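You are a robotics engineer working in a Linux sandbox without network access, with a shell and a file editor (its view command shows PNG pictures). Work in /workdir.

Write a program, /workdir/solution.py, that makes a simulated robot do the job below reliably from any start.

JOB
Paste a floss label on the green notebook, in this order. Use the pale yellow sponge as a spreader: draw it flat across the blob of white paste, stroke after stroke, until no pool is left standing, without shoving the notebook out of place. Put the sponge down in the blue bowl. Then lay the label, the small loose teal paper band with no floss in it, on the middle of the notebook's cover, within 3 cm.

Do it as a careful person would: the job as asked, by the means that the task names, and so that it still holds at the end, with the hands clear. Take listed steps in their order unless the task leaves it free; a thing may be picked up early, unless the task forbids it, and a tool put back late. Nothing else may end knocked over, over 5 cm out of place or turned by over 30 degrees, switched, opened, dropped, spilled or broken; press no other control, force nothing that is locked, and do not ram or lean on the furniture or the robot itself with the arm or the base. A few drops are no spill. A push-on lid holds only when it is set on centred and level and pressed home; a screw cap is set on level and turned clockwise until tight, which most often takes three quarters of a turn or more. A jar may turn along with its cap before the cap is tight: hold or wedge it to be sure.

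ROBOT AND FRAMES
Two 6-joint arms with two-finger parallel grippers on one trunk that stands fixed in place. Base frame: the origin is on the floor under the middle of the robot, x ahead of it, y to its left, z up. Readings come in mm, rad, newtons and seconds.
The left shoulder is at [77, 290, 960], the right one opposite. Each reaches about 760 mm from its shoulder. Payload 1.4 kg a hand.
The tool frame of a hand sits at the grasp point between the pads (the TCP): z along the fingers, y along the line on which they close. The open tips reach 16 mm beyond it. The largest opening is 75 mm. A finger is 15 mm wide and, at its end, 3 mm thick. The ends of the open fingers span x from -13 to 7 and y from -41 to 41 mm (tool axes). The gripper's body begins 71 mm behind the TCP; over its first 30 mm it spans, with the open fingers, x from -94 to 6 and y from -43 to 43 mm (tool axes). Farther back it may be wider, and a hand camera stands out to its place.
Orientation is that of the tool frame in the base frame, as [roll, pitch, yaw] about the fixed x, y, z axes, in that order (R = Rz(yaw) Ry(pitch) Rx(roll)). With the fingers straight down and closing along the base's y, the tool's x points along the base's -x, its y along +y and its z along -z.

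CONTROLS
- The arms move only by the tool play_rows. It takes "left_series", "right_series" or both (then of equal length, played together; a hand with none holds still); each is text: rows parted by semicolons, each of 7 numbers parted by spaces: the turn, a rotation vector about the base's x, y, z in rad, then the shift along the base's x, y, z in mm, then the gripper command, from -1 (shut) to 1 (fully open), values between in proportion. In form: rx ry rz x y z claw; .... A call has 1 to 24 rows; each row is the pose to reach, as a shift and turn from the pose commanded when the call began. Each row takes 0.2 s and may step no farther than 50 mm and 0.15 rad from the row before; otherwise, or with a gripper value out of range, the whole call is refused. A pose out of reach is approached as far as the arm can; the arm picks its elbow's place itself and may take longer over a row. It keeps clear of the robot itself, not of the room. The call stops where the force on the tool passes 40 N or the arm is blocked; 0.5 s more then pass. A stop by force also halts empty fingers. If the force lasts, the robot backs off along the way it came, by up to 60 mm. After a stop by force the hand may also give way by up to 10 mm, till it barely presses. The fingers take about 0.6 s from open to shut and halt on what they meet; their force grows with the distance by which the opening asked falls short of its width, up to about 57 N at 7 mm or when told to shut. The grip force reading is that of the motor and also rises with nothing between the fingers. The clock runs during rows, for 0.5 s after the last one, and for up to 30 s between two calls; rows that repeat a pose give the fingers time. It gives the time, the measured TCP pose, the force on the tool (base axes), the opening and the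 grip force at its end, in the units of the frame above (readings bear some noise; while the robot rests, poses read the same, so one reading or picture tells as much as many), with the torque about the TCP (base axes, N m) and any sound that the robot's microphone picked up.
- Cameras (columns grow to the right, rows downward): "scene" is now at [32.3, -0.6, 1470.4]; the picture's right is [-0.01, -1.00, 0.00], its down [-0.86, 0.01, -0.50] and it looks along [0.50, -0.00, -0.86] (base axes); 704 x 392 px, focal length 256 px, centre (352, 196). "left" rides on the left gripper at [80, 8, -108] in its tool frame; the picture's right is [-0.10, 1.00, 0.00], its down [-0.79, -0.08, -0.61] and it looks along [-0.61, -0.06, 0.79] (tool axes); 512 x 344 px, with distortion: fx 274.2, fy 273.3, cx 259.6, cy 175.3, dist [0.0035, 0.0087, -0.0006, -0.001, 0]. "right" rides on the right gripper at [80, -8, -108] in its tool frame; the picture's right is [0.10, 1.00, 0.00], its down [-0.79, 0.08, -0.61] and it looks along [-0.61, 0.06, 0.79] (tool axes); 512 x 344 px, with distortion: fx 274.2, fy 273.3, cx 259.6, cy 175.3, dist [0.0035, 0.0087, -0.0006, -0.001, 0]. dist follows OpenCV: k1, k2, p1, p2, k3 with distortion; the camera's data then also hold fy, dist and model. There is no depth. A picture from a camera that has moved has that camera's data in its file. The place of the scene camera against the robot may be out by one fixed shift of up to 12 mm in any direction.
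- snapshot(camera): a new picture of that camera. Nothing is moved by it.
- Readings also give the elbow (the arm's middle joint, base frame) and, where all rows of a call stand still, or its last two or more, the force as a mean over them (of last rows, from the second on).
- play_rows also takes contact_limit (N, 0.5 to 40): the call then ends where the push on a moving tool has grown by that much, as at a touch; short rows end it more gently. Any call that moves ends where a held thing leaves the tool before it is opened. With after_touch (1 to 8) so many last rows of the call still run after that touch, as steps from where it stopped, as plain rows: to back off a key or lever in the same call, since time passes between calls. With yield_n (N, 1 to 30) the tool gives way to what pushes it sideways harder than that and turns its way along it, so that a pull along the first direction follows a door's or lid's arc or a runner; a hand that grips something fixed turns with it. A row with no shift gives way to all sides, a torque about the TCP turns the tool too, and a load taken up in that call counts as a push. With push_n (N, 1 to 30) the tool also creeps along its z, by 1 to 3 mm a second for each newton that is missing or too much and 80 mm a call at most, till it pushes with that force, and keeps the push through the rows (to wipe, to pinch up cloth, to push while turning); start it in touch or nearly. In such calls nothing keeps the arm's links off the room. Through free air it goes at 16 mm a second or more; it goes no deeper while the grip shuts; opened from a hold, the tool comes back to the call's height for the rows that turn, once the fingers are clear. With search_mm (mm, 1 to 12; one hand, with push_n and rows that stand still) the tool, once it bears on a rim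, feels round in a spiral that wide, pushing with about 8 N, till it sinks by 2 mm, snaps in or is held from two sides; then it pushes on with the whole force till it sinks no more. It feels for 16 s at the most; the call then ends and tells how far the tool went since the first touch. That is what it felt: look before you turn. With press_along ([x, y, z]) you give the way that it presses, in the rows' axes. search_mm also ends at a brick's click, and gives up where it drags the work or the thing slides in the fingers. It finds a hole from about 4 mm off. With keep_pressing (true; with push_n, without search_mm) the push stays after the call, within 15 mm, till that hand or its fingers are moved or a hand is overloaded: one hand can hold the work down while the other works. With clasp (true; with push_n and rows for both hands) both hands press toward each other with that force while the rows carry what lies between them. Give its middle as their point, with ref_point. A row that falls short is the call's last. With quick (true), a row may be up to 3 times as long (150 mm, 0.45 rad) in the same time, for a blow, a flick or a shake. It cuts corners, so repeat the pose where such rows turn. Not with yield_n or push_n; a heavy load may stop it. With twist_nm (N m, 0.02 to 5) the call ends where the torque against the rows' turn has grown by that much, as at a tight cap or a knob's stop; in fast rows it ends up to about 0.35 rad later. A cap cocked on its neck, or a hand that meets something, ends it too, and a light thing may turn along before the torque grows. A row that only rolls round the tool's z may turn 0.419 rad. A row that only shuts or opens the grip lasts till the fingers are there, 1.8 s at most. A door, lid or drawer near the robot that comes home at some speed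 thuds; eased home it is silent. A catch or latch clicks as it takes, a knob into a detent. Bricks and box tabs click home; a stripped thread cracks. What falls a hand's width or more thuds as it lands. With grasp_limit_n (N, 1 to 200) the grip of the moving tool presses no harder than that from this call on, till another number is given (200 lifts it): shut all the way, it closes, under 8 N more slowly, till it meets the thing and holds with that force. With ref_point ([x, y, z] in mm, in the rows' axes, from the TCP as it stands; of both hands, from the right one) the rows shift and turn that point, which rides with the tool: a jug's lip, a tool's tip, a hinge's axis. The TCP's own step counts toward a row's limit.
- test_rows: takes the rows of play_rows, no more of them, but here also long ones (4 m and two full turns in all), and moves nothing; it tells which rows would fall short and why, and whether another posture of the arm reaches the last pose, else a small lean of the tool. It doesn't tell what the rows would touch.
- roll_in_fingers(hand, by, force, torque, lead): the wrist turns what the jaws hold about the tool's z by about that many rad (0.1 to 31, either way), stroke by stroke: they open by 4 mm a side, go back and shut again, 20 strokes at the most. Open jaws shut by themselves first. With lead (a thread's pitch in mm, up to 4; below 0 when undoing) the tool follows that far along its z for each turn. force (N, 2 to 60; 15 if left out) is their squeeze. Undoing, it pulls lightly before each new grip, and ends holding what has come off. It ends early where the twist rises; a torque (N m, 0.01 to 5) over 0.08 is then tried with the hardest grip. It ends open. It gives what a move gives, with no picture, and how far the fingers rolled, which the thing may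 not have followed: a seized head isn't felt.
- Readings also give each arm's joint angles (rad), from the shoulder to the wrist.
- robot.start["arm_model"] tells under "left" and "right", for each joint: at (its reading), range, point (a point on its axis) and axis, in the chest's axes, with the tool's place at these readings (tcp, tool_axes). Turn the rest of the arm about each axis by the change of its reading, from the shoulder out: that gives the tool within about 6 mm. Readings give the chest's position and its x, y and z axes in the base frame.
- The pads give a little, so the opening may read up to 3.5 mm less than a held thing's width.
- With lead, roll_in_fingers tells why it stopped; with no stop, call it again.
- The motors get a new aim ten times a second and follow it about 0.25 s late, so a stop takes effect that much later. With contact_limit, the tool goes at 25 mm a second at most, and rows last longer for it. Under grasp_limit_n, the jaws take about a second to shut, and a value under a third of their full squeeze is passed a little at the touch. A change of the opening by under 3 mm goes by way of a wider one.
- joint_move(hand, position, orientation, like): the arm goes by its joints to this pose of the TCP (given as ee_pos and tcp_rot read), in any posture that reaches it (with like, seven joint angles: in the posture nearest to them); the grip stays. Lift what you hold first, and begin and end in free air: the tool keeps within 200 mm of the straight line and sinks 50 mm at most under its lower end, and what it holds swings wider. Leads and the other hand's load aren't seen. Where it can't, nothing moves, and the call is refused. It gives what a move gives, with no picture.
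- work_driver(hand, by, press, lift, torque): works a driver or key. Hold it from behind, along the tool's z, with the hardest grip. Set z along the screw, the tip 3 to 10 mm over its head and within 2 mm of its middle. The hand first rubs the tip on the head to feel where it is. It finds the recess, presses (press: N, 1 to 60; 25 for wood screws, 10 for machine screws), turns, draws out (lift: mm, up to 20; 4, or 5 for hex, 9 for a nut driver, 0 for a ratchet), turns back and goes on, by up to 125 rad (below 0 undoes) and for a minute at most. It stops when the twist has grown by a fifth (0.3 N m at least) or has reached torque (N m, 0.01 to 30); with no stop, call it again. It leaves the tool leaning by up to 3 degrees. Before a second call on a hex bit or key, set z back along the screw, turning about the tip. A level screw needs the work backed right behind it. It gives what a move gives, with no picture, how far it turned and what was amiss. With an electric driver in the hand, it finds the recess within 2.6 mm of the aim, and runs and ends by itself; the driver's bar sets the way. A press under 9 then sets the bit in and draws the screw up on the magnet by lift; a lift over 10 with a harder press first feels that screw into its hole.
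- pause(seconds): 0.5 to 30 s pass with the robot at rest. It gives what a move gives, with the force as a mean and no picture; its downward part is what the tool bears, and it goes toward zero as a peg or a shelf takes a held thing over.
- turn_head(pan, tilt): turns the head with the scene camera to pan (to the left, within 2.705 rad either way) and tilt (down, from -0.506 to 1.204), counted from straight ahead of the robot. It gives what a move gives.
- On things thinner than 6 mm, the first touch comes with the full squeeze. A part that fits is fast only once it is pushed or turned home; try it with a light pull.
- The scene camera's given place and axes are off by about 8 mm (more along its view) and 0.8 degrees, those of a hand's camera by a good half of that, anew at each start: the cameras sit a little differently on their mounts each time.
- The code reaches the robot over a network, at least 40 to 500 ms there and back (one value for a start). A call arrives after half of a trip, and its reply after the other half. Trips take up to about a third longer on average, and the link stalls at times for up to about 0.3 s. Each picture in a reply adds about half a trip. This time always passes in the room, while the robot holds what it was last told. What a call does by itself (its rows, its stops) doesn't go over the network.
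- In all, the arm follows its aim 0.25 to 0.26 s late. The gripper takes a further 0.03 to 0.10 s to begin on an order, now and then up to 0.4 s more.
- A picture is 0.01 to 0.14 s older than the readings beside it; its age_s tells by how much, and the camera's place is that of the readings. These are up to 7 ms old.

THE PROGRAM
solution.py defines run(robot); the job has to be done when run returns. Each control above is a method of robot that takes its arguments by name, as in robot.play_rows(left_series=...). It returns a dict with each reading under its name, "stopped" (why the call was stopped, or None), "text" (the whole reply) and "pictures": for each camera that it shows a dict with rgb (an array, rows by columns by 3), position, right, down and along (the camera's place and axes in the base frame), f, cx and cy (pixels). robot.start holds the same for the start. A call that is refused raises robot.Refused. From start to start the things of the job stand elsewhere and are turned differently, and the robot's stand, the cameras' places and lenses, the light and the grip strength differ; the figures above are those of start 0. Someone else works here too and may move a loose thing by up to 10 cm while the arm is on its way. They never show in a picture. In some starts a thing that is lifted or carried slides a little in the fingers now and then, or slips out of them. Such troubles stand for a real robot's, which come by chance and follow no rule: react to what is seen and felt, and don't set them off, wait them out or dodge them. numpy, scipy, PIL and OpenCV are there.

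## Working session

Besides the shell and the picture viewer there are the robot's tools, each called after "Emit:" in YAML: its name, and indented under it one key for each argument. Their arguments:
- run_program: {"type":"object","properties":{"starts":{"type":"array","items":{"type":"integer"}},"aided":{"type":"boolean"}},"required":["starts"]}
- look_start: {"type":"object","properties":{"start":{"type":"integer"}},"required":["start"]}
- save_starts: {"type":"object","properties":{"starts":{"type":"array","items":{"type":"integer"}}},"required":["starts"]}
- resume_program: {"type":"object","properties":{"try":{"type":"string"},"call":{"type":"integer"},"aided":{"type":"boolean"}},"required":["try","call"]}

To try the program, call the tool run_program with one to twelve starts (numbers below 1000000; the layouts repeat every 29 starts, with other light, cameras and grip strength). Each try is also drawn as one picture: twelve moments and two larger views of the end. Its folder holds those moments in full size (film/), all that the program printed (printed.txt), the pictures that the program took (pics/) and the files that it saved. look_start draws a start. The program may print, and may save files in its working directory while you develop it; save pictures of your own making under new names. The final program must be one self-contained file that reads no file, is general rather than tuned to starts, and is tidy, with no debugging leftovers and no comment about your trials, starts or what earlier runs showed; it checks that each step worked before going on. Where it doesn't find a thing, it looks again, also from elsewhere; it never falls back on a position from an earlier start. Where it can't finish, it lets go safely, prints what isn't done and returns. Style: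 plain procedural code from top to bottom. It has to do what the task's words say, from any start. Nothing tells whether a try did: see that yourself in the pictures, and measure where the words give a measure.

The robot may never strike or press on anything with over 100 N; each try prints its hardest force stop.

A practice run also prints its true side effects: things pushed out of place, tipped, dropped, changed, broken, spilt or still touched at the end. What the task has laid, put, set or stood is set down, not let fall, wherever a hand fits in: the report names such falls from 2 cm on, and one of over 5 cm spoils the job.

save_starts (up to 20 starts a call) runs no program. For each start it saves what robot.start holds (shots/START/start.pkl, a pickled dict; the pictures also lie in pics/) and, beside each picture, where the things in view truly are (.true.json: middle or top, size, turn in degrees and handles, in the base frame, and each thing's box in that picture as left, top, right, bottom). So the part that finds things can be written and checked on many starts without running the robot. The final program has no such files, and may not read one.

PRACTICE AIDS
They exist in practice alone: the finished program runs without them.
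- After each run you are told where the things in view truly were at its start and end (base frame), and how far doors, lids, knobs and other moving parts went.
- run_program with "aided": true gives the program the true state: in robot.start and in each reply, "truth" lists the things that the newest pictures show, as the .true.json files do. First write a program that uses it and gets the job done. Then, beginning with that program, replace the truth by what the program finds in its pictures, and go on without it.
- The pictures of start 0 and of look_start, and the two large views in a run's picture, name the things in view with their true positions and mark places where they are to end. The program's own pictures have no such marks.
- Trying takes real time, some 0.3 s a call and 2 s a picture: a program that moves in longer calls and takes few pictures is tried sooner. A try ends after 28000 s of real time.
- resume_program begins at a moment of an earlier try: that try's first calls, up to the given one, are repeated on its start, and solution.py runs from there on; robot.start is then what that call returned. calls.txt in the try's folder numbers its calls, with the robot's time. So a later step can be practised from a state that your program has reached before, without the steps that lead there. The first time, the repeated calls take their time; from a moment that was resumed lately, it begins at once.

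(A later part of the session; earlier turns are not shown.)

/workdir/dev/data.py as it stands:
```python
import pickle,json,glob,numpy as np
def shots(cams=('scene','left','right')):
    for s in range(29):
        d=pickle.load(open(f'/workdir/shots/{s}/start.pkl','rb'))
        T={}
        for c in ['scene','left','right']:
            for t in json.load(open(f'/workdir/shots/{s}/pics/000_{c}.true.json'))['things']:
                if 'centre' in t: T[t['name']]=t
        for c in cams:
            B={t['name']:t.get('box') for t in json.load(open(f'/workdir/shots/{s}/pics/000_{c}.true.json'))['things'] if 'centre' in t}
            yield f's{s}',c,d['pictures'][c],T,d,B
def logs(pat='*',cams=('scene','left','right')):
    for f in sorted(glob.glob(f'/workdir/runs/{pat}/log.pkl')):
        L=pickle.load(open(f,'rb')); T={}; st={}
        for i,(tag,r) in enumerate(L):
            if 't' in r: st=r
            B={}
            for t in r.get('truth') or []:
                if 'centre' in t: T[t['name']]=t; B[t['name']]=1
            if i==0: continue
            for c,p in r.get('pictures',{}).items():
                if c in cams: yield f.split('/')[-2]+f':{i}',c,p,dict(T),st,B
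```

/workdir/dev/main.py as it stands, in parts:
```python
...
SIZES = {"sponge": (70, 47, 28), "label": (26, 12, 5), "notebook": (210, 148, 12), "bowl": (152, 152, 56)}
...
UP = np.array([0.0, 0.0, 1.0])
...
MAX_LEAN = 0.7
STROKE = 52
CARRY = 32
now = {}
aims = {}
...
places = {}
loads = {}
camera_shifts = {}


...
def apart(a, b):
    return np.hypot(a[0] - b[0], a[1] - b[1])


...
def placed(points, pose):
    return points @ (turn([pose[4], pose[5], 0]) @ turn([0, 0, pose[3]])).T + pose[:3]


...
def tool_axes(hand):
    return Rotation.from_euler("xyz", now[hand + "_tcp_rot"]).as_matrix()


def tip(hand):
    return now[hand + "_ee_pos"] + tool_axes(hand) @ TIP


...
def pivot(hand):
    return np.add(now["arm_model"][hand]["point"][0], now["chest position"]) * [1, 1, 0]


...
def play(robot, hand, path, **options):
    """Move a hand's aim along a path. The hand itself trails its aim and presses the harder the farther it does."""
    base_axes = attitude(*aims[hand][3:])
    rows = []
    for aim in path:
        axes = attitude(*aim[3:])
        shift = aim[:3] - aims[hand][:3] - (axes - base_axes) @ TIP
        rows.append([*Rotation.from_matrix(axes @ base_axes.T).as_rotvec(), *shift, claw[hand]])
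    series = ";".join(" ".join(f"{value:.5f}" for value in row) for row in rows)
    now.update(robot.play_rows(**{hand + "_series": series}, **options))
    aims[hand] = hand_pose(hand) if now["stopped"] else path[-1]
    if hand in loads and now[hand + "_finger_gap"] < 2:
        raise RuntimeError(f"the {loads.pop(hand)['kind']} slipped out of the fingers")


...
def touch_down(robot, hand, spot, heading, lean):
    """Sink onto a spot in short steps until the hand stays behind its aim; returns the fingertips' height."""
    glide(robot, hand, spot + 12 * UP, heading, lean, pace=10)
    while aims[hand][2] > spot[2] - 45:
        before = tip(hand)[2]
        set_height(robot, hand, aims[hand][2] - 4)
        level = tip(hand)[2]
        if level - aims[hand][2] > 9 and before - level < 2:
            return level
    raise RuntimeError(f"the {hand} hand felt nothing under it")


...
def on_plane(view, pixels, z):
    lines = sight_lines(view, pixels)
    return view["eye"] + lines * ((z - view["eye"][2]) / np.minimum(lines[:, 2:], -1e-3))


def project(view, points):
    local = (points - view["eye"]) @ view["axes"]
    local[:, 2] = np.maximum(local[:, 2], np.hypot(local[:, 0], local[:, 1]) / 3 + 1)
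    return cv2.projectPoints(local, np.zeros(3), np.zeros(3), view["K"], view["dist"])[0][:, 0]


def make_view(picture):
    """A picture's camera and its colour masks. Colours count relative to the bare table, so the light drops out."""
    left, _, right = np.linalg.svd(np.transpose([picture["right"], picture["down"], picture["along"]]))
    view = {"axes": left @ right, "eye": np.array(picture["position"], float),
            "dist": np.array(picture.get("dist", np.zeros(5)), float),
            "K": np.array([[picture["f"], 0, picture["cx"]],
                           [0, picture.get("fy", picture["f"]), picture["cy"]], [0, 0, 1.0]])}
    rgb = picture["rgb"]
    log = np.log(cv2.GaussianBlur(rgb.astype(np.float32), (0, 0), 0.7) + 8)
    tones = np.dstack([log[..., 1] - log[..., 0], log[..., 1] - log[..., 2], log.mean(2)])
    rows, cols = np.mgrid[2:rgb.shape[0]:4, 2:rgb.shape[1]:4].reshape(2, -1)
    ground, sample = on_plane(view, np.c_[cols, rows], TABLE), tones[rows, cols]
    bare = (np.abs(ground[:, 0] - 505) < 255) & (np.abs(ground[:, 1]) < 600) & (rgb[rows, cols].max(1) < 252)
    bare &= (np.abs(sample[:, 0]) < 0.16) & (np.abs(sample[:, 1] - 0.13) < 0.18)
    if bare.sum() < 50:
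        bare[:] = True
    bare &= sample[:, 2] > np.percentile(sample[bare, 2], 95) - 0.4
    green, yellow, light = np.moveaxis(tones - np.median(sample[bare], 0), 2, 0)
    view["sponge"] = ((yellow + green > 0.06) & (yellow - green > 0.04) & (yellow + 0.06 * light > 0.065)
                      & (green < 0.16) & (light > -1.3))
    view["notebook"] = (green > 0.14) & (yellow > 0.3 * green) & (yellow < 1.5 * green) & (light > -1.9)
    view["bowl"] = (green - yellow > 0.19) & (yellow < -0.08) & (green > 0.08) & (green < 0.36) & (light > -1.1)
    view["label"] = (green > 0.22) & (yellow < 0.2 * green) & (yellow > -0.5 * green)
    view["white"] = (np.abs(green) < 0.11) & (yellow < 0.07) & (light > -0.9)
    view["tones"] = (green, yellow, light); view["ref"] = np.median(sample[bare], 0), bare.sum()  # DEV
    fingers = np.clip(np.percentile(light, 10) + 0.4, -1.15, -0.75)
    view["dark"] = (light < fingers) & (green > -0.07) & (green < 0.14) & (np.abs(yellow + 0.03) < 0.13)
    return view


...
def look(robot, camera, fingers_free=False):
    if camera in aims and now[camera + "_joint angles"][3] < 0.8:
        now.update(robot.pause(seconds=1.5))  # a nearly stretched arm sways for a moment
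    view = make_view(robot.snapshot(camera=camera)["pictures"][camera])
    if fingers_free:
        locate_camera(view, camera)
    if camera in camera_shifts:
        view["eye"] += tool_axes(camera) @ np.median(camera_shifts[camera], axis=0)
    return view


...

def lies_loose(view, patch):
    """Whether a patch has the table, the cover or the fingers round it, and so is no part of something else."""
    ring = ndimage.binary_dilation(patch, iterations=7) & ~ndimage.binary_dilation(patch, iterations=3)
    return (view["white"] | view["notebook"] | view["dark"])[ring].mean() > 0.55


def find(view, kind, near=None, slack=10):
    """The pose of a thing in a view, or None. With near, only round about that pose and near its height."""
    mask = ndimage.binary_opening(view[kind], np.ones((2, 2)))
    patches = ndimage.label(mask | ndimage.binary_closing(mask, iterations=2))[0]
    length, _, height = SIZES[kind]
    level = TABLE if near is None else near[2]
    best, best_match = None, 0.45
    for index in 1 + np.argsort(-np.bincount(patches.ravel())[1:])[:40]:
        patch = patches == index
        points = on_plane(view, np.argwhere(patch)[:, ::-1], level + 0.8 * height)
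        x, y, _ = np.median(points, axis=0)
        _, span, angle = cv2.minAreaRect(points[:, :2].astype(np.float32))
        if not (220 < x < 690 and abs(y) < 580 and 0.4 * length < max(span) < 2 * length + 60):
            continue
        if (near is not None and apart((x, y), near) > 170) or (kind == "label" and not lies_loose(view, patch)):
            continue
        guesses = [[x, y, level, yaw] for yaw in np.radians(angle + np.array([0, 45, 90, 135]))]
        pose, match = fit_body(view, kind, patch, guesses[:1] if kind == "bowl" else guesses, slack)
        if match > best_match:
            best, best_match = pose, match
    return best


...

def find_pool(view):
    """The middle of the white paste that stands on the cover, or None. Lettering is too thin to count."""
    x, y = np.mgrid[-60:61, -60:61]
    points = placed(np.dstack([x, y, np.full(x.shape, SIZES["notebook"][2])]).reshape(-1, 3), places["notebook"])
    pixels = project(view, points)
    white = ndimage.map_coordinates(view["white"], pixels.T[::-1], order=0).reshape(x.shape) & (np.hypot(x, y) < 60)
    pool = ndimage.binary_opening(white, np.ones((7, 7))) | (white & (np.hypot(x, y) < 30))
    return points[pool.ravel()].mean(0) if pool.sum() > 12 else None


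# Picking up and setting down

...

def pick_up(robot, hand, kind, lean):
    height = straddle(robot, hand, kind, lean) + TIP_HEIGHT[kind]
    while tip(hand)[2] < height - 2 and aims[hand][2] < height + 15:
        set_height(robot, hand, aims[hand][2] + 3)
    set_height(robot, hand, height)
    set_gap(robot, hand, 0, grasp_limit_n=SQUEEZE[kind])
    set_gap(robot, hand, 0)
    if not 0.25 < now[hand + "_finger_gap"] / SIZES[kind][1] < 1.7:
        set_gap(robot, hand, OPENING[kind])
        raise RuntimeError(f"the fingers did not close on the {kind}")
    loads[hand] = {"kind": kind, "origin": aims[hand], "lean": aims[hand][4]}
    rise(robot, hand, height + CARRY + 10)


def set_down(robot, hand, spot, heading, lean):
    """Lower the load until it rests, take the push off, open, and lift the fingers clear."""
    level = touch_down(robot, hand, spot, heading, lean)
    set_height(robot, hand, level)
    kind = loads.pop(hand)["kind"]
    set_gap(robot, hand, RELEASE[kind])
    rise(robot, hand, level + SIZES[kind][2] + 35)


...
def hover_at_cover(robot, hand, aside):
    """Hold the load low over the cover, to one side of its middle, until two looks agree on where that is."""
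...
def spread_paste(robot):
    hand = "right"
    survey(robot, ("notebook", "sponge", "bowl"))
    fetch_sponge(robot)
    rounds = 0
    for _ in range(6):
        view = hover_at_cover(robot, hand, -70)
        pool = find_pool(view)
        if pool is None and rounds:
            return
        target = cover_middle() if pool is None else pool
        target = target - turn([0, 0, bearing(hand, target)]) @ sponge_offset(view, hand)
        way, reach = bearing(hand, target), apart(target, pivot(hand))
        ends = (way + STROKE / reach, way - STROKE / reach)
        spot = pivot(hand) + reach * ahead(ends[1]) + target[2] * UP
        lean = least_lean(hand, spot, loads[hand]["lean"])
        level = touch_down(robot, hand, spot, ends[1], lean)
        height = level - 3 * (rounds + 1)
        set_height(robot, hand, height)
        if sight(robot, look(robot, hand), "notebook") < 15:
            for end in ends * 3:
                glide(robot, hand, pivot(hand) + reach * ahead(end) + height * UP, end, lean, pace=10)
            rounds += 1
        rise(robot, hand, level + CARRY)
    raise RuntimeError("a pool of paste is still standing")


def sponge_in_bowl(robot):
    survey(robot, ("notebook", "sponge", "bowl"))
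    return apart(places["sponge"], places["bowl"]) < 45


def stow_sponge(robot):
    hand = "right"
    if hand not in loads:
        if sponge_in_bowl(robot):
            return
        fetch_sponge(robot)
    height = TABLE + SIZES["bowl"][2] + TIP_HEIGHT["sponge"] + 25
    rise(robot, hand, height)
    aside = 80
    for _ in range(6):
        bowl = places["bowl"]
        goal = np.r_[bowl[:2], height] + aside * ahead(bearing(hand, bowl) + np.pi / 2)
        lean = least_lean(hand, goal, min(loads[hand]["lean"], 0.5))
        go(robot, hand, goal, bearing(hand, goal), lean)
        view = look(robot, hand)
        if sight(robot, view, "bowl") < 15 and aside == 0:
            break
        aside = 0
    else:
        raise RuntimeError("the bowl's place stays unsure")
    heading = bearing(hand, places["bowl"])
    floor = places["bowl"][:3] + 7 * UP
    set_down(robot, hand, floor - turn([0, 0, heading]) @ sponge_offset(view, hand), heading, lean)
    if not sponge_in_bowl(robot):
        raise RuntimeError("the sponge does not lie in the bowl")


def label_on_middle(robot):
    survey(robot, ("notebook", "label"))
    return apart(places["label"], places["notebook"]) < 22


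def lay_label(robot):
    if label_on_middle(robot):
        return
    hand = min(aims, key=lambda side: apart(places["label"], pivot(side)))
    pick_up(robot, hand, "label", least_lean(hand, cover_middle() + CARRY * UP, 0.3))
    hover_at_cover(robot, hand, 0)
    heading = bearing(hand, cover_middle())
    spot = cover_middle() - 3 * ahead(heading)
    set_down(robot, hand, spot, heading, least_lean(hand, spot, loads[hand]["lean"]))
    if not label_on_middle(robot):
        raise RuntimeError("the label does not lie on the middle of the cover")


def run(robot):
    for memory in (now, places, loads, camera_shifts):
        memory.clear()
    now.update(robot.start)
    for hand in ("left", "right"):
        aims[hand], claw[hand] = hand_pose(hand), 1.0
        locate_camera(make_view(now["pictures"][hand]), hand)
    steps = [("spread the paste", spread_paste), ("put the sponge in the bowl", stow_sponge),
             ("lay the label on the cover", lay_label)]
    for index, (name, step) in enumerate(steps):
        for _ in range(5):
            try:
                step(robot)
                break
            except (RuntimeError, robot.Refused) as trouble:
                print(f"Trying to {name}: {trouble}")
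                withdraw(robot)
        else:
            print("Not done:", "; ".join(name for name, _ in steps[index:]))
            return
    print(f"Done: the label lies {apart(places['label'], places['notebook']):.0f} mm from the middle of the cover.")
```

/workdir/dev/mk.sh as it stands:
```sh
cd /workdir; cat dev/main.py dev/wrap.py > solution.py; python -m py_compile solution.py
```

```bash
cd /workdir; python - <<'E'
s=open('dev/main.py').read()
s=s.replace('def make_view(picture):','def make_view(picture, camera):')
s=s.replace('''    green, yellow, light = np.moveaxis(tones - np.median(sample[bare], 0), 2, 0)
''','''    table_tones.setdefault(camera, []).append(np.median(sample[bare], 0))
    green, yellow, light = np.moveaxis(tones - np.median(table_tones[camera], 0), 2, 0)
''')
s=s.replace('camera_shifts = {}\n','dropped = set()\ntable_tones = {}\ncamera_shifts = {}\n')
s=s.replace('["pictures"][camera])','["pictures"][camera], camera)').replace('make_view(now["pictures"][hand])','make_view(now["pictures"][hand], hand)')
s=s.replace('for memory in (now, places, loads, camera_shifts):','for memory in (now, places, loads, dropped, table_tones, camera_shifts):')
s=s.replace('''        raise RuntimeError(f"the {loads.pop(hand)['kind']} slipped out of the fingers")''','''        kind = loads.pop(hand)["kind"]
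        dropped.add(kind)
        raise RuntimeError(f"the {kind} slipped out of the fingers")''')
s=s.replace('''        if level - aims[hand][2] > 9 and before - level < 2:
''','''        push = level - aims[hand][2] - apart(spot, pivot(hand)) / 42  # the lag beyond what friction makes
        if push > 6 or (push > 0 and before - level < 2.5):
''')
s=s.replace('STROKE = 52','STROKE = 45')
s=s.replace('''        if sponge_in_bowl(robot):
            return
''','''        if sponge_in_bowl(robot) and "sponge" not in dropped:
            return
''')
s=s.replace('''    if label_on_middle(robot):
        return
''','''    if label_on_middle(robot) and "label" not in dropped:
        return
''')
s=s.replace('''def pick_up(robot, hand, kind, lean):
''','''def pick_up(robot, hand, kind, lean):
    dropped.discard(kind)
''')
open('dev/main.py','w').write(s)
E
cat > dev/replay.py <<'E'
import sys,glob,pickle; sys.path.insert(0,'/workdir/dev')
from main import *
np.set_printoptions(suppress=True,linewidth=200,precision=1)
def views(*pats):
    for f in sorted(sum((glob.glob(f'/workdir/runs/{p}/log.pkl') for p in pats),[])):
        L=pickle.load(open(f,'rb')); table_tones.clear(); now.update(L[0][1]); T={}
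        for c in ('left','right'):
            if c in L[0][1]['pictures']: make_view(L[0][1]['pictures'][c],c)
        for i,(tag,r) in enumerate(L):
            for t in r.get('truth') or []:
                if 'centre' in t: T[t['name']]=t
            if 'state' not in r: continue
            c=list(r['pictures'])[0]; now.update(r['state']); places.clear(); places.update(r['places'])
            v=make_view(r['pictures'][c],c); v['rgb']=r['pictures'][c]['rgb']
            if c in r['shifts']: v['eye']+=tool_axes(c)@np.median(r['shifts'][c],0)
            yield f.split('/')[-2],i,tag,c,v,T
E
cat > dev/t18.py <<'E'
from replay import *
from PIL import Image
ims=[]
for run,i,tag,c,v,T in views(*sys.argv[1:]):
    if c!='right' or 'hover' not in tag or 'spread' not in tag: continue
    p=find(v,'notebook',places['notebook'])
    if p is None: continue
    x,y=np.mgrid[-60:61,-60:61]
    px=project(v,placed(np.dstack([x,y,np.full(x.shape,12)]).reshape(-1,3),p))
    g,ye,l=[ndimage.map_coordinates(a,px.T[::-1],order=1).reshape(x.shape) for a in v['tones']]
    r=np.hypot(x,y); w=(np.abs(g)<.11)&(ye<.07)&(l>-.9)
    core=r<12
    o=lambda m,k: ndimage.binary_opening(m&(r<60),np.ones((k,k))).sum()
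    w2=(np.abs(g)<.07)&(ye<.07)&(ye>-.13)&(l>-.7)
    print(run,i,'core',(np.array([np.median(a[core]) for a in (g,ye,l)])*100).round(),'old',(w&(r<30)).sum(),o(w,7),'new',(w2&(r<30)).sum(),o(w2,7),o(w2,5))
E
cd dev; python t18.py '010*' '012*' '017*' | sed 's/  */ /g'
```

```text
010_start0 27 core [ 2. -4. 2.] old 1314 2332 new 1219 2235 2273
010_start0 52 core [ 25. 10. -83.] old 0 1046 new 0 1046 1078
010_start1 25 core [ 2. -2. -3.] old 1201 2129 new 1130 2016 2223
010_start1 42 core [ 20. 13. -80.] old 0 548 new 0 548 629
012_start11 26 core [ 2. -3. 5.] old 1244 3394 new 1171 3322 3333
012_start11 29 core [ 2. -3. 5.] old 1236 1791 new 1166 1723 1787
012_start11 58 core [ 39. 28. -94.] old 0 640 new 0 640 698
012_start14 27 core [0. 0. 0.] old 2809 10533 new 2809 10533 10538
012_start14 29 core [ 2. -4. -5.] old 1243 1268 new 1144 1152 1152
012_start14 73 core [ 2. -3. 2.] old 1551 4881 new 1462 4784 4818
012_start14 75 core [ 2. -3. -5.] old 1290 3344 new 1195 3244 3299
012_start14 96 core [ 28. 13. -85.] old 0 1508 new 0 1508 1582
012_start17 31 core [ 2. -4. 7.] old 1254 3047 new 1175 2949 2972
012_start17 33 core [ 2. -4. -2.] old 1187 3088 new 1108 3005 3044
012_start2 26 core [ 2. -3. -4.] old 1506 5331 new 1437 5264 5281
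012_start2 28 core [ 2. -3. -2.] old 1244 2780 new 1165 2696 2751
012_start2 57 core [ 30. 18. -107.] old 0 1070 new 0 1070 1188
012_start3 29 core [ 1. -3. 3.] old 1247 4269 new 1168 4179 4206
012_start3 32 core [ 1. -3. 1.] old 1270 2173 new 1186 2098 2134
012_start3 59 core [ 32. 22. -87.] old 0 792 new 0 790 844
012_start5 28 core [ 38. 18. -93.] old 592 1628 new 560 1480 1522
012_start5 30 core [ 2. -3. 4.] old 1628 5570 new 1569 5490 5522
012_start5 33 core [ 2. -3. 3.] old 1243 2183 new 1176 2102 2138
012_start5 59 core [ 35. 25. -95.] old 0 390 new 0 390 478
012_start6 27 core [ 2. -4. 5.] old 1251 1241 new 1159 1143 1159
012_start6 30 core [ 2. -4. 5.] old 1268 2970 new 1180 2889 2929
012_start6 54 core [ 31. 18. -98.] old 0 469 new 0 469 581
012_start7 27 core [ 2. -3. 5.] old 1185 3381 new 1129 3332 3360
012_start7 30 core [ 2. -3. -2.] old 1204 1621 new 1123 1534 1629
012_start7 58 core [ 38. 27. -96.] old 0 590 new 0 590 634
012_start7 60 core [ 42. 31. -93.] old 0 561 new 0 561 617
017_start17 28 core [ 2. -4. 3.] old 1500 4512 new 1441 4432 4475
017_start17 30 core [ 2. -4. 12.] old 1211 3496 new 1135 3417 3466
017_start17 32 core [ 2. -4. 4.] old 1202 1611 new 1115 1524 1576
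017_start17 53 core [ 29. 18. -84.] old 0 401 new 0 401 737
017_start2 29 core [ 2. -3. -1.] old 1731 5557 new 1655 5478 5488
017_start2 31 core [ 2. -3. -4.] old 1295 1284 new 1205 1201 1201
017_start2 50 core [ 28. 15. -94.] old 0 0 new 0 0 0
017_start6 29 core [ 2. -4. 7.] old 1251 2065 new 1171 1973 2017
017_start6 31 core [ 2. -4. 1.] old 1297 1389 new 1200 1240 1428
017_start6 49 core [ 29. 15. -86.] old 0 142 new 0 86 294
017_start6 67 core [ 36. 18. -93.] old 0 598 new 0 549 625
017_start7 30 core [ 2. -3. -0.] old 1196 3005 new 1133 2950 2977
017_start7 32 core [ 2. -3. 1.] old 1205 1199 new 1125 1123 1123
017_start7 51 core [ 32. 22. -98.] old 0 0 new 0 0 0
```

```bash
cd /workdir; python - <<'E'
s=open('dev/main.py').read()
a=s.index('def find_pool('); b=s.index('# Picking up and')
s=s[:a]+'''def find_pool(view):
    """The middle of the white paste that stands on the cover, or None. The lettering lies farther out."""
    disc = [[x, y, SIZES["notebook"][2]] for x in range(-30, 31) for y in range(-30, 31) if np.hypot(x, y) < 30]
    points = placed(np.array(disc), places["notebook"])
    white = ndimage.map_coordinates(view["white"], project(view, points).T[::-1], order=0)
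    return points[white].mean(0) if white.sum() > 12 else None


'''+s[b:]
s=s.replace('''        view = hover_at_cover(robot, hand, -70)
        pool = find_pool(view)
        if pool is None and rounds:
            return
''','''        for aside in (-70, 70) if rounds else (-70,):  # a gleam on the cover shows from one side only
            view = hover_at_cover(robot, hand, aside)
            pool = find_pool(view)
            if pool is None and rounds:
                return
''')
open('dev/main.py','w').write(s)
E
cat > dev/t19.py <<'E'
from replay import *
N={'sponge': 'dabbing sponge', 'label': 'empty skein band', 'notebook': 'pattern notebook', 'bowl': 'water bowl'}
from PIL import Image
ims=[]
for run,i,tag,c,v,T in views(*sys.argv[1:]):
    if c=='right' and 'stow' in tag and 'strad' not in tag:
        b=find(v,'bowl',places['bowl']); s=find(v,'sponge',tip(c)-8*UP)
        print(run,i,None if b is None else (b[:2]-T[N['bowl']]['centre'][:2]).round(),None if s is None else (s[:3]-tip(c)).round())
        if s is None or b is None:
            a=v['rgb'].copy(); a[v['sponge']]=(255,0,0); ims.append(np.hstack([v['rgb'],a]))
if ims: Image.fromarray(np.vstack(ims[:3])).save('../pics/h.png')
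E
cd dev; python t19.py '012_start2' '017*' | sed 's/  */ /g'
```

```text
012_start2 61 [2. 5.] [ 0. 3. -13.]
012_start2 63 [4. 0.] [ 1. 1. -13.]
012_start2 105 [4. 5.] [-28. 18. 6.]
012_start2 108 [5. 1.] [ 3. 2. -10.]
017_start17 56 [8. 5.] [ 10. -1. -14.]
017_start17 58 [ 6. -0.] None
017_start2 53 [-1. 4.] [ 3. -0. -10.]
017_start2 55 [ 1. -1.] [ 5. 0. -10.]
017_start6 70 [3. 2.] [ 4. 0. -8.]
017_start6 72 [ 6. -1.] None
017_start7 54 [5. 4.] [ 2. 1. -8.]
017_start7 56 [ 6. -1.] [ 4. 0. -9.]
```

View /workdir/pics/h.png

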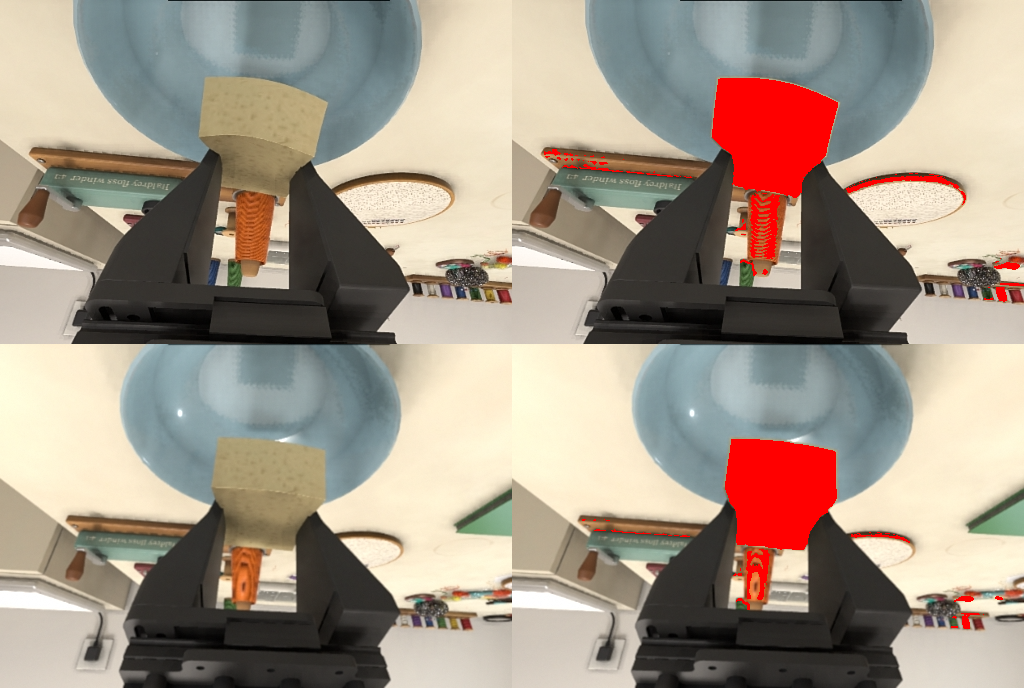

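```bash
cd /workdir; python - <<'E'
s=open('dev/main.py').read()
s=s.replace("& (green < 0.16) & (light > -1.3))","& (green > -0.1) & (green < 0.16) & (light > -1.3))")
open('dev/main.py','w').write(s)
E
cat > dev/t20.py <<'E'
from replay import *
from data import shots
N={'sponge': 'dabbing sponge', 'label': 'empty skein band', 'notebook': 'pattern notebook', 'bowl': 'water bowl'}
import main
M=[]; _f=main.fit_body
def fb(*a):
    r=_f(*a); M.append(round(r[1],2)); return r
main.fit_body=fb
for name,c,pic,T,st,B in shots(('scene',)):
    table_tones.clear(); v=make_view(pic,c); o=name
    for k,n in N.items():
        M.clear(); p=find(v,k)
        o+=f" {k[:3]} "+('None' if p is None else f"{apart(p,T[n]['centre']):.0f}" if n in T else '?')+f"{sorted(M)[::-1][:2]}"
    print(o.replace('np.float64',''))
E
cd dev; python t20.py | tr -d '()' ; python t19.py '017*' | sed 's/  */ /g'
```

```text
s0 spo 15[0.98] lab ?[0.61] not 18[0.97] bow 16[0.97]
s1 spo 2[0.98] lab 12[0.72] not 8[0.93] bow 7[0.97]
s2 spo 25[0.97] lab 37[0.78] not 33[0.88, 0.32] bow 26[0.87]
s3 spo 14[0.98] lab 14[0.83] not 8[0.96] bow 18[1.0]
s4 spo 13[0.94] lab 22[0.92] not 16[0.93] bow 12[0.99]
s5 spo 19[0.96] lab 12[0.89] not 14[0.7] bow 24[0.93]
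s6 spo 13[0.97] lab 9[0.82] not 11[0.99] bow 15[0.99]
s7 spo 26[0.91] lab 33[0.84, 0.54] not 29[0.99] bow 25[0.99]
s8 spo 25[0.95, 0.11] lab 45[0.88, 0.62] not 30[0.95] bow 17[0.99]
s9 spo 9[0.98] lab 9[0.71] not 6[0.93] bow 17[0.99]
s10 spo 19[0.96] lab 725[0.79] not 22[0.98] bow 19[0.98]
s11 spo 16[0.92] lab 814[0.9, 0.85] not 18[0.89] bow 17[0.96]
s12 spo 14[0.98] lab 12[0.78] not 11[0.97] bow 17[1.0]
s13 spo 6[0.97] lab 4[0.8] not 4[0.99] bow 7[0.99]
s14 spo 19[0.97] lab None[] not 16[0.94] bow 23[0.99]
s15 spo 13[0.92] lab 787[0.53, 0.5] not 13[0.97] bow 17[0.97]
s16 spo 4[0.99] lab 6[0.87] not 5[0.77, 0.39] bow 3[1.0, 0.03]
s17 spo 16[0.93] lab 12[0.9] not 17[0.98] bow 26[0.76]
s18 spo 17[0.95] lab 14[0.69] not 14[0.85, 0.11] bow 21[0.97]
s19 spo 18[0.91] lab None[] not 18[0.95] bow 17[0.71]
s20 spo 3[0.89] lab 4[0.96] not 1[0.94] bow 9[0.8]
s21 spo 11[0.92] lab 12[0.83] not 11[0.96] bow 16[0.98]
s22 spo 23[0.94] lab 20[0.85] not 61[0.75] bow 26[0.96]
s23 spo 14[0.99] lab None[] not 19[0.99] bow 12[0.98]
s24 spo 23[0.98] lab None[] not 52[0.74, 0.26] bow 27[0.98]
s25 spo 21[0.95] lab 23[0.9, 0.61] not 19[0.97] bow 23[0.99]
s26 spo 20[0.96] lab 853[0.69] not 12[0.98] bow 22[0.99]
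s27 spo None[0.15, 0.05] lab 19[0.9] not 12[0.81, 0.15] bow 3[0.98]
s28 spo 11[0.96] lab 9[0.88] not 14[0.95] bow 14[0.88]
017_start17 56 [8. 5.] [ 10. -1. -14.]
017_start17 58 [ 6. -0.] [ 9. -1. -15.]
017_start2 53 [-1. 4.] [ 3. -0. -10.]
017_start2 55 [ 1. -1.] [ 5. 0. -10.]
017_start6 70 [3. 2.] [ 4. 0. -8.]
017_start6 72 [ 6. -1.] [ 6. -0. -8.]
017_start7 54 [5. 4.] [ 2. 1. -9.]
017_start7 56 [ 6. -1.] [ 4. 0. -9.]
```

```bash
cd /workdir; cat > dev/t21.py <<'E'
from replay import *
from data import shots
from PIL import Image
ims=[]
for name,c,pic,T,st,B in shots(('scene',)):
    if name not in ('s10','s11','s15','s26'): continue
    table_tones.clear(); v=make_view(pic,c); p=find(v,'label'); print(name,p)
    a=pic['rgb'].copy(); px=project(v,p[None,:3])[0].astype(int); cv2.circle(a,tuple(map(int,px)),12,(255,0,0),1); ims.append(a[60:340])
Image.fromarray(np.vstack([np.hstack(ims[:2]),np.hstack(ims[2:])])).save('../pics/h.png')
E
cd dev; python t21.py
```

```text
s10 [ 635.3 -534.2  760.4    1.6    0.     0. ]
s11 [ 650.  -510.8  761.1    1.5   -0.     0. ]
s15 [ 625.6 -465.9  761.2    4.2   -0.     0. ]
s26 [ 672.6 -530.6  762.3    1.2   -0.    -0. ]
```

View /workdir/pics/h.png

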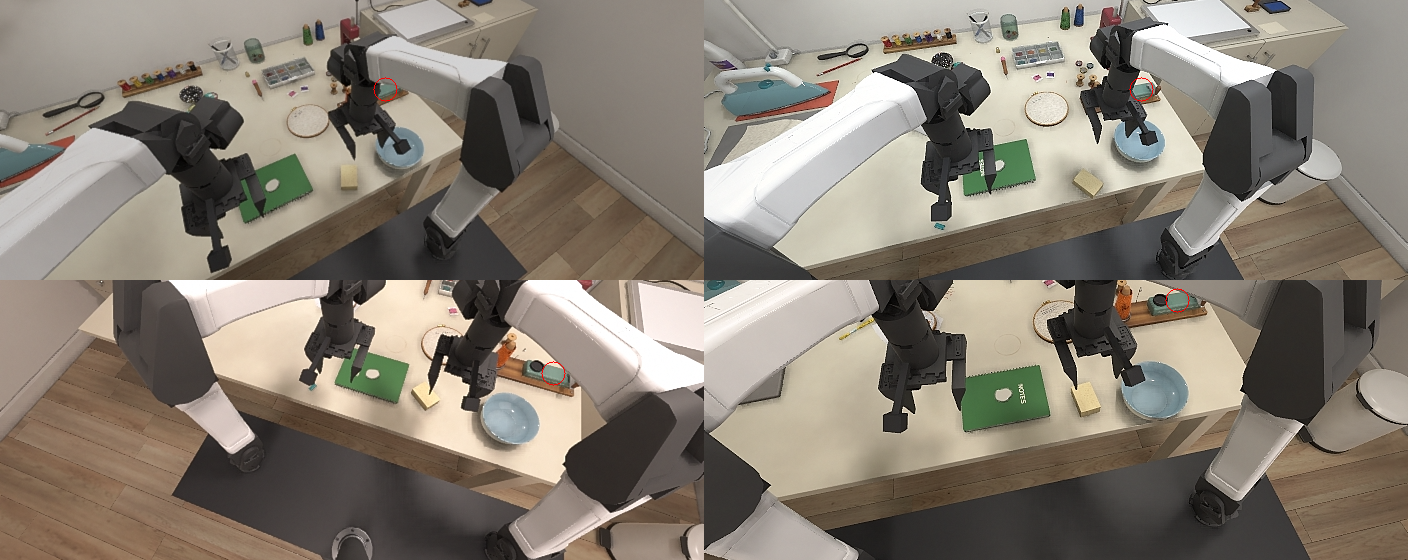

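```bash
cd /workdir; cat > dev/t22.py <<'E'
from replay import *
from data import shots
def cands(name,v,T):
    mask = ndimage.binary_opening(v['label'], np.ones((2, 2)))
    patches,n = ndimage.label(mask | ndimage.binary_closing(mask, iterations=2))
    for k in range(1,n+1):
        patch=patches==k
        pts=on_plane(v,np.argwhere(patch)[:,::-1],764); x,y,_=np.median(pts,0)
        span=cv2.minAreaRect(pts[:,:2].astype(np.float32))[1]
        if not(220<x<690 and abs(y)<580 and 10.4<max(span)<112): continue
        ring = ndimage.binary_dilation(patch, iterations=7) & ~ndimage.binary_dilation(patch, iterations=3)
        t=T.get('empty skein band'); ok=(t is not None and apart((x,y),t['centre'])<55) or (t is None and y>100)
        g,ye,l=[a[patch] for a in v['tones']]
        near=apart((x,y),T['pattern notebook']['centre'])<170
        good=(v['white']|(v['notebook']&near))[ring].sum()/max(1,(~v['dark'])[ring].sum())
        yield ok,name,(round(x),round(y)),patch.sum(),np.percentile(g,80),np.median(ye),np.median(l),good,v['dark'][ring].mean()
R=[]
for name,c,pic,T,st,B in shots(('scene',)):
    table_tones.clear(); R+=cands(name,make_view(pic,c),T)
for run,i,tag,c,v,T in views('010*','012*','017*'):
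    if c=='scene': R+=cands(run+':'+str(i),v,T)
np.set_printoptions(precision=2)
for ok in (True,False):
    A=np.array([r[3:] for r in R if r[0]==ok]); print(ok,len(A)); print(np.percentile(A,[0,5,50,95,100],axis=0))
for r in R:
    if (not r[0] and r[7]>.4) or (r[0] and (r[7]<.7 or r[4]<.35)): print(r[:3],np.array(r[3:]))
E
cd dev; python t22.py | sed 's/np.True_/T/; s/np.False_/F/'
```

```text
True 94
[[15.    0.37 -0.08 -0.66  0.93  0.  ]
 [18.    0.41 -0.07 -0.63  0.95  0.  ]
 [34.5   0.58 -0.06 -0.49  1.    0.  ]
 [43.    0.7  -0.   -0.44  1.    0.11]
 [56.    0.75  0.01 -0.41  1.02  0.56]]
False 27
[[  6.     0.22  -0.04  -0.64   0.07   0.08]
 [  8.1    0.23  -0.03  -0.6    0.11   0.09]
 [145.     0.24  -0.02  -0.4    0.54   0.15]
 [299.1    0.26  -0.02  -0.32   0.62   0.33]
 [358.     0.26  -0.01  -0.27   0.77   0.35]]
(False, 's4', (659, -477)) [218.     0.23  -0.02  -0.31   0.45   0.08]
(False, 's7', (677, -512)) [109.     0.24  -0.02  -0.37   0.62   0.19]
(False, 's8', (673, -543)) [358.     0.25  -0.01  -0.35   0.59   0.09]
(False, 's10', (633, -532)) [47.    0.24 -0.03 -0.27  0.54  0.18]
(False, 's11', (649, -511)) [118.     0.25  -0.03  -0.33   0.77   0.32]
(False, 's15', (625, -468)) [162.     0.23  -0.02  -0.37   0.6    0.1 ]
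(False, 's25', (678, -543)) [315.     0.25  -0.02  -0.41   0.59   0.18]
(False, 's26', (672, -534)) [262.     0.26  -0.02  -0.34   0.58   0.12]
(False, '012_start11:4', (643, -495)) [224.     0.26  -0.03  -0.41   0.51   0.12]
(False, '012_start11:82', (638, -494)) [231.     0.26  -0.03  -0.41   0.5    0.12]
(False, '012_start11:84', (638, -495)) [223.     0.26  -0.03  -0.41   0.51   0.13]
(False, '012_start11:119', (643, -494)) [226.     0.26  -0.03  -0.41   0.51   0.13]
(False, '012_start7:4', (664, -516)) [155.     0.24  -0.02  -0.39   0.53   0.15]
(False, '012_start7:83', (664, -512)) [147.     0.24  -0.02  -0.39   0.54   0.16]
(False, '012_start7:85', (664, -513)) [144.     0.24  -0.02  -0.4    0.53   0.15]
(False, '012_start7:118', (664, -515)) [140.     0.24  -0.02  -0.39   0.53   0.14]
(False, '012_start7:138', (665, -517)) [135.     0.24  -0.02  -0.39   0.55   0.16]
(False, '012_start7:173', (669, -517)) [132.     0.24  -0.02  -0.39   0.59   0.18]
(False, '017_start7:4', (665, -516)) [146.     0.24  -0.02  -0.4    0.55   0.15]
(False, '017_start7:70', (665, -514)) [148.     0.24  -0.02  -0.4    0.56   0.15]
(False, '017_start7:72', (665, -516)) [133.     0.24  -0.02  -0.4    0.59   0.16]
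(False, '017_start7:96', (670, -513)) [145.     0.24  -0.02  -0.4    0.59   0.17]
(False, '017_start7:130', (670, -516)) [144.     0.24  -0.02  -0.4    0.57   0.16]
```

```bash
cd /workdir; python - <<'E'
s=open('dev/main.py').read()
a=s.index('def lies_loose('); b=s.index('def find(')
s=s[:a]+'''def loose_band(view, patch):
    """Whether a teal patch is vivid and has the table, the cover or the fingers round it, as no part of a thing has."""
    ring = ndimage.binary_dilation(patch, iterations=7) & ~ndimage.binary_dilation(patch, iterations=3)
    return view["vivid"][patch].mean() > 0.2 and (view["white"] | view["notebook"] | view["dark"])[ring].mean() > 0.6


'''+s[b:]
s=s.replace('not lies_loose(view, patch)','not loose_band(view, patch)')
s=s.replace('''    view["white"] =''','''    view["vivid"] = green > 0.31
    view["white"] =''')
open('dev/main.py','w').write(s)
E
sh dev/mk.sh
```

```text
(no output)
```

Emit:
run_program:
  starts: [14,10,12,16,20,22,23,28]
  aided: true

```text
start 14: the program ran to its end; ended at 150 s after 107 calls; force stops 0; side effects: none; picture: runs/019_start14/film.png
truly, at the start (base frame, mm): dabbing sponge middle [520.0, -177.0, 774.0]; water bowl top [510.0, -393.0, 765.0], turned -49.0 degrees; empty skein band middle [583.0, 138.0, 763.0], turned -160.0 degrees; pattern notebook middle [540.0, 0.0, 766.0], turned 0.0 degrees; water bowl middle [510.0, -393.0, 788.0], turned -49.0 degrees
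truly, at the end (base frame, mm): dabbing sponge middle [509.0, -397.0, 779.0]; water bowl top [510.0, -393.0, 765.0], turned -48.0 degrees; empty skein band middle [546.0, -2.0, 776.0], turned 132.0 degrees; pattern notebook middle [540.0, 0.0, 766.0], turned 0.0 degrees; water bowl middle [510.0, -393.0, 788.0], turned -48.0 degrees
truly, parts that move: winder chuck turns from 0 (shut) to 360 (open) degrees: 0 at the start, 0 to 0 on the way, 0 at the end; winder crank turns from 0 (shut) to 360 (open) degrees: 0 at the start, 0 to 0 on the way, 0 at the end; hoop thumb screw turns from -360 (shut) to 360 (open) degrees: -0 at the start, -0 to -0 on the way, -0 at the end
Done: the label lies 7 mm from the middle of the cover.

start 10: the program ran to its end; ended at 138 s after 103 calls; force stops 0; side effects: none; picture: runs/019_start10/film.png
truly, at the start (base frame, mm): dabbing sponge middle [351.0, -219.0, 774.0]; water bowl top [354.0, -407.0, 765.0], turned 153.0 degrees; empty skein band middle [504.0, 179.0, 763.0], turned -95.0 degrees; pattern notebook middle [440.0, 0.0, 766.0], turned 0.0 degrees; water bowl middle [354.0, -407.0, 788.0], turned 153.0 degrees; floss cone middle [615.0, -370.0, 824.0], turned -90.0 degrees; practice hoop middle [640.0, -198.0, 765.0], turned -70.0 degrees; winder chuck middle [615.0, -480.0, 806.0], turned to 0.0 degrees (shut 0.0, open 360.0)
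truly, at the end (base frame, mm): dabbing sponge middle [356.0, -411.0, 779.0]; water bowl top [354.0, -407.0, 765.0], turned 153.0 degrees; empty skein band middle [444.0, -2.0, 776.0], turned -56.0 degrees; pattern notebook middle [440.0, 0.0, 766.0], turned 0.0 degrees; water bowl middle [354.0, -407.0, 788.0], turned 153.0 degrees; winder crank middle [584.0, -580.0, 823.0], turned to 0.0 degrees (shut 0.0, open 360.0); winder chuck middle [615.0, -480.0, 806.0], turned to 0.0 degrees (shut 0.0, open 360.0); floss cone middle [615.0, -370.0, 824.0], turned -90.0 degrees
truly, parts that move: winder chuck turns from 0 (shut) to 360 (open) degrees: 0 at the start, 0 to 0 on the way, 0 at the end; winder crank turns from 0 (shut) to 360 (open) degrees: 0 at the start, 0 to 0 on the way, 0 at the end; practice hoop screw turns from -360 (shut) to 0 (open) degrees: 0 at the start, 0 to 0 on the way, 0 at the end; hoop thumb screw turns from -360 (shut) to 360 (open) degrees: -0 at the start, -0 to -0 on the way, -0 at the end
Done: the label lies 6 mm from the middle of the cover.

start 12: the program ran to its end; ended at 166 s after 102 calls; force stops 0; side effects: none; picture: runs/019_start12/film.png
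truly, at the start (base frame, mm): dabbing sponge middle [371.0, -125.0, 774.0]; water bowl top [430.0, -363.0, 765.0], turned 97.0 degrees; empty skein band middle [491.0, 397.0, 763.0], turned -82.0 degrees; pattern notebook middle [440.0, 50.0, 766.0], turned 0.0 degrees; water bowl middle [430.0, -363.0, 788.0], turned 97.0 degrees; practice hoop middle [640.0, -148.0, 765.0], turned -70.0 degrees
truly, at the end (base frame, mm): dabbing sponge middle [440.0, -365.0, 781.0]; water bowl top [430.0, -363.0, 765.0], turned 97.0 degrees; empty skein band middle [443.0, 50.0, 776.0], turned -55.0 degrees; pattern notebook middle [440.0, 50.0, 766.0], turned 0.0 degrees; water bowl middle [430.0, -363.0, 788.0], turned 97.0 degrees; winder crank middle [584.0, -530.0, 823.0], turned to 0.0 degrees (shut 0.0, open 360.0); winder chuck middle [615.0, -430.0, 806.0], turned to 0.0 degrees (shut 0.0, open 360.0); floss cone middle [615.0, -320.0, 824.0], turned -90.0 degrees
truly, parts that move: winder crank turns from 0 (shut) to 360 (open) degrees: 0 at the start, 0 to 0 on the way, 0 at the end; winder chuck turns from 0 (shut) to 360 (open) degrees: 0 at the start, 0 to 0 on the way, 0 at the end; practice hoop screw turns from -360 (shut) to 0 (open) degrees: 0 at the start, 0 to 0 on the way, 0 at the end; hoop thumb screw turns from -360 (shut) to 360 (open) degrees: -0 at the start, -0 to -0 on the way, -0 at the end
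Done: the label lies 3 mm from the middle of the cover.

start 16: the program ran to its end; ended at 200 s after 133 calls; force stops 0; side effects: none; picture: runs/019_start16/film.png
truly, at the start (base frame, mm): dabbing sponge middle [474.0, -236.0, 774.0]; water bowl top [569.0, -396.0, 765.0], turned 138.0 degrees; empty skein band middle [416.0, 324.0, 763.0], turned 95.0 degrees; pattern notebook middle [540.0, 50.0, 766.0], turned 0.0 degrees; water bowl middle [569.0, -396.0, 788.0], turned 138.0 degrees
truly, at the end (base frame, mm): dabbing sponge middle [574.0, -398.0, 779.0]; water bowl top [569.0, -396.0, 765.0], turned 138.0 degrees; empty skein band middle [548.0, 48.0, 776.0], turned 171.0 degrees; pattern notebook middle [540.0, 50.0, 766.0], turned 0.0 degrees; water bowl middle [569.0, -396.0, 788.0], turned 138.0 degrees
truly, parts that move: winder chuck turns from 0 (shut) to 360 (open) degrees: 0 at the start, 0 to 0 on the way, 0 at the end; winder crank turns from 0 (shut) to 360 (open) degrees: 0 at the start, 0 to 0 on the way, 0 at the end
Trying to lay the label on the cover: the label slipped out of the fingers
Done: the label lies 8 mm from the middle of the cover.

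start 20: the program ran to its end; ended at 138 s after 102 calls; force stops 0; side effects: none; picture: runs/019_start20/film.png
truly, at the start (base frame, mm): dabbing sponge middle [457.0, -75.0, 774.0]; water bowl top [484.0, -349.0, 765.0], turned 106.0 degrees; empty skein band middle [484.0, 304.0, 763.0], turned -102.0 degrees; pattern notebook middle [490.0, 100.0, 766.0], turned 0.0 degrees; water bowl middle [484.0, -349.0, 788.0], turned 106.0 degrees; floss cone middle [665.0, -270.0, 824.0], turned -90.0 degrees; practice hoop middle [690.0, -98.0, 765.0], turned -70.0 degrees
truly, at the end (base frame, mm): dabbing sponge middle [488.0, -350.0, 779.0]; water bowl top [484.0, -349.0, 765.0], turned 106.0 degrees; empty skein band middle [490.0, 104.0, 776.0], turned 176.0 degrees; pattern notebook middle [490.0, 100.0, 766.0], turned 0.0 degrees; water bowl middle [484.0, -349.0, 788.0], turned 106.0 degrees; winder crank middle [634.0, -480.0, 823.0], turned to 0.0 degrees (shut 0.0, open 360.0)
truly, parts that move: winder crank turns from 0 (shut) to 360 (open) degrees: 0 at the start, 0 to 0 on the way, 0 at the end; winder chuck turns from 0 (shut) to 360 (open) degrees: 0 at the start, 0 to 0 on the way, 0 at the end; practice hoop screw turns from -360 (shut) to 0 (open) degrees: 0 at the start, 0 to 0 on the way, 0 at the end
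Done: the label lies 6 mm from the middle of the cover.

start 22: the program ran to its end; ended at 150 s after 120 calls; force stops 0; side effects: none; picture: runs/019_start22/film.png
truly, at the start (base frame, mm): dabbing sponge middle [402.0, -234.0, 774.0]; water bowl top [451.0, -405.0, 765.0], turned -78.0 degrees; empty skein band middle [526.0, 282.0, 763.0], turned 125.0 degrees; pattern notebook middle [490.0, 0.0, 766.0], turned 0.0 degrees; water bowl middle [451.0, -405.0, 788.0], turned -78.0 degrees; floss cone middle [665.0, -370.0, 824.0], turned -90.0 degrees; practice hoop middle [690.0, -198.0, 765.0], turned -70.0 degrees
truly, at the end (base frame, mm): dabbing sponge middle [457.0, -404.0, 779.0]; water bowl top [451.0, -405.0, 765.0], turned -78.0 degrees; empty skein band middle [494.0, -2.0, 776.0], turned 123.0 degrees; pattern notebook middle [490.0, 0.0, 766.0], turned 0.0 degrees; water bowl middle [451.0, -405.0, 788.0], turned -78.0 degrees; winder crank middle [634.0, -580.0, 823.0], turned to 0.0 degrees (shut 0.0, open 360.0)
truly, parts that move: winder crank turns from 0 (shut) to 360 (open) degrees: 0 at the start, 0 to 0 on the way, 0 at the end; winder chuck turns from 0 (shut) to 360 (open) degrees: 0 at the start, 0 to 0 on the way, 0 at the end; practice hoop screw turns from -360 (shut) to 0 (open) degrees: 0 at the start, 0 to 0 on the way, 0 at the end
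Done: the label lies 6 mm from the middle of the cover.

start 23: the program ran to its end; ended at 351 s after 268 calls; force stops 0; side effects: none; picture: runs/019_start23/film.png
truly, at the start (base frame, mm): dabbing sponge middle [437.0, -120.0, 774.0]; water bowl top [389.0, -332.0, 765.0], turned 178.0 degrees; empty skein band middle [576.0, 315.0, 763.0], turned -20.0 degrees; pattern notebook middle [481.0, 18.0, 766.0], turned 102.0 degrees; water bowl middle [389.0, -332.0, 788.0], turned 178.0 degrees; practice hoop middle [690.0, -198.0, 765.0], turned -70.0 degrees
truly, at the end (base frame, mm): dabbing sponge middle [451.0, -108.0, 774.0]; water bowl top [389.0, -332.0, 765.0], turned 178.0 degrees; pattern notebook middle [481.0, 18.0, 766.0], turned 102.0 degrees; water bowl middle [389.0, -332.0, 788.0], turned 178.0 degrees; winder crank middle [634.0, -580.0, 823.0], turned to 0.0 degrees (shut 0.0, open 360.0)
truly, parts that move: winder crank turns from 0 (shut) to 360 (open) degrees: 0 at the start, 0 to 0 on the way, 0 at the end; winder chuck turns from 0 (shut) to 360 (open) degrees: 0 at the start, 0 to 0 on the way, 0 at the end; practice hoop screw turns from -360 (shut) to 0 (open) degrees: 0 at the start, 0 to 0 on the way, 0 at the end; hoop thumb screw turns from -360 (shut) to 360 (open) degrees: -0 at the start, -0 to -0 on the way, -0 at the end
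Trying to spread the paste: the notebook's place stays unsure
Trying to spread the paste: the notebook's place stays unsure
Trying to spread the paste: the notebook's place stays unsure
Trying to spread the paste: the notebook's place stays unsure
Trying to spread the paste: the notebook's place stays unsure
Not done: spread the paste; put the sponge in the bowl; lay the label on the cover

start 28: the program ran to its end; ended at 207 s after 122 calls; force stops 0; side effects: none; picture: runs/019_start28/film.png
truly, at the start (base frame, mm): dabbing sponge middle [323.0, -99.0, 774.0]; water bowl top [390.0, -240.0, 765.0], turned -94.0 degrees; empty skein band middle [336.0, 240.0, 763.0], turned -12.0 degrees; pattern notebook middle [437.0, 111.0, 766.0], turned -83.0 degrees; water bowl middle [390.0, -240.0, 788.0], turned -94.0 degrees; practice hoop middle [640.0, -98.0, 765.0], turned -70.0 degrees
truly, at the end (base frame, mm): dabbing sponge middle [394.0, -244.0, 779.0]; water bowl top [390.0, -240.0, 765.0], turned -94.0 degrees; empty skein band middle [439.0, 103.0, 776.0], turned -46.0 degrees; pattern notebook middle [437.0, 111.0, 766.0], turned -83.0 degrees; water bowl middle [390.0, -240.0, 788.0], turned -94.0 degrees; winder crank middle [584.0, -480.0, 823.0], turned to 0.0 degrees (shut 0.0, open 360.0); winder chuck middle [615.0, -380.0, 806.0], turned to 0.0 degrees (shut 0.0, open 360.0)
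truly, parts that move: winder crank turns from 0 (shut) to 360 (open) degrees: 0 at the start, 0 to 0 on the way, 0 at the end; winder chuck turns from 0 (shut) to 360 (open) degrees: 0 at the start, 0 to 0 on the way, 0 at the end; hoop thumb screw turns from -360 (shut) to 360 (open) degrees: -0 at the start, -0 to -0 on the way, -0 at the end
Trying to lay the label on the cover: the label slipped out of the fingers
Done: the label lies 7 mm from the middle of the cover.
```

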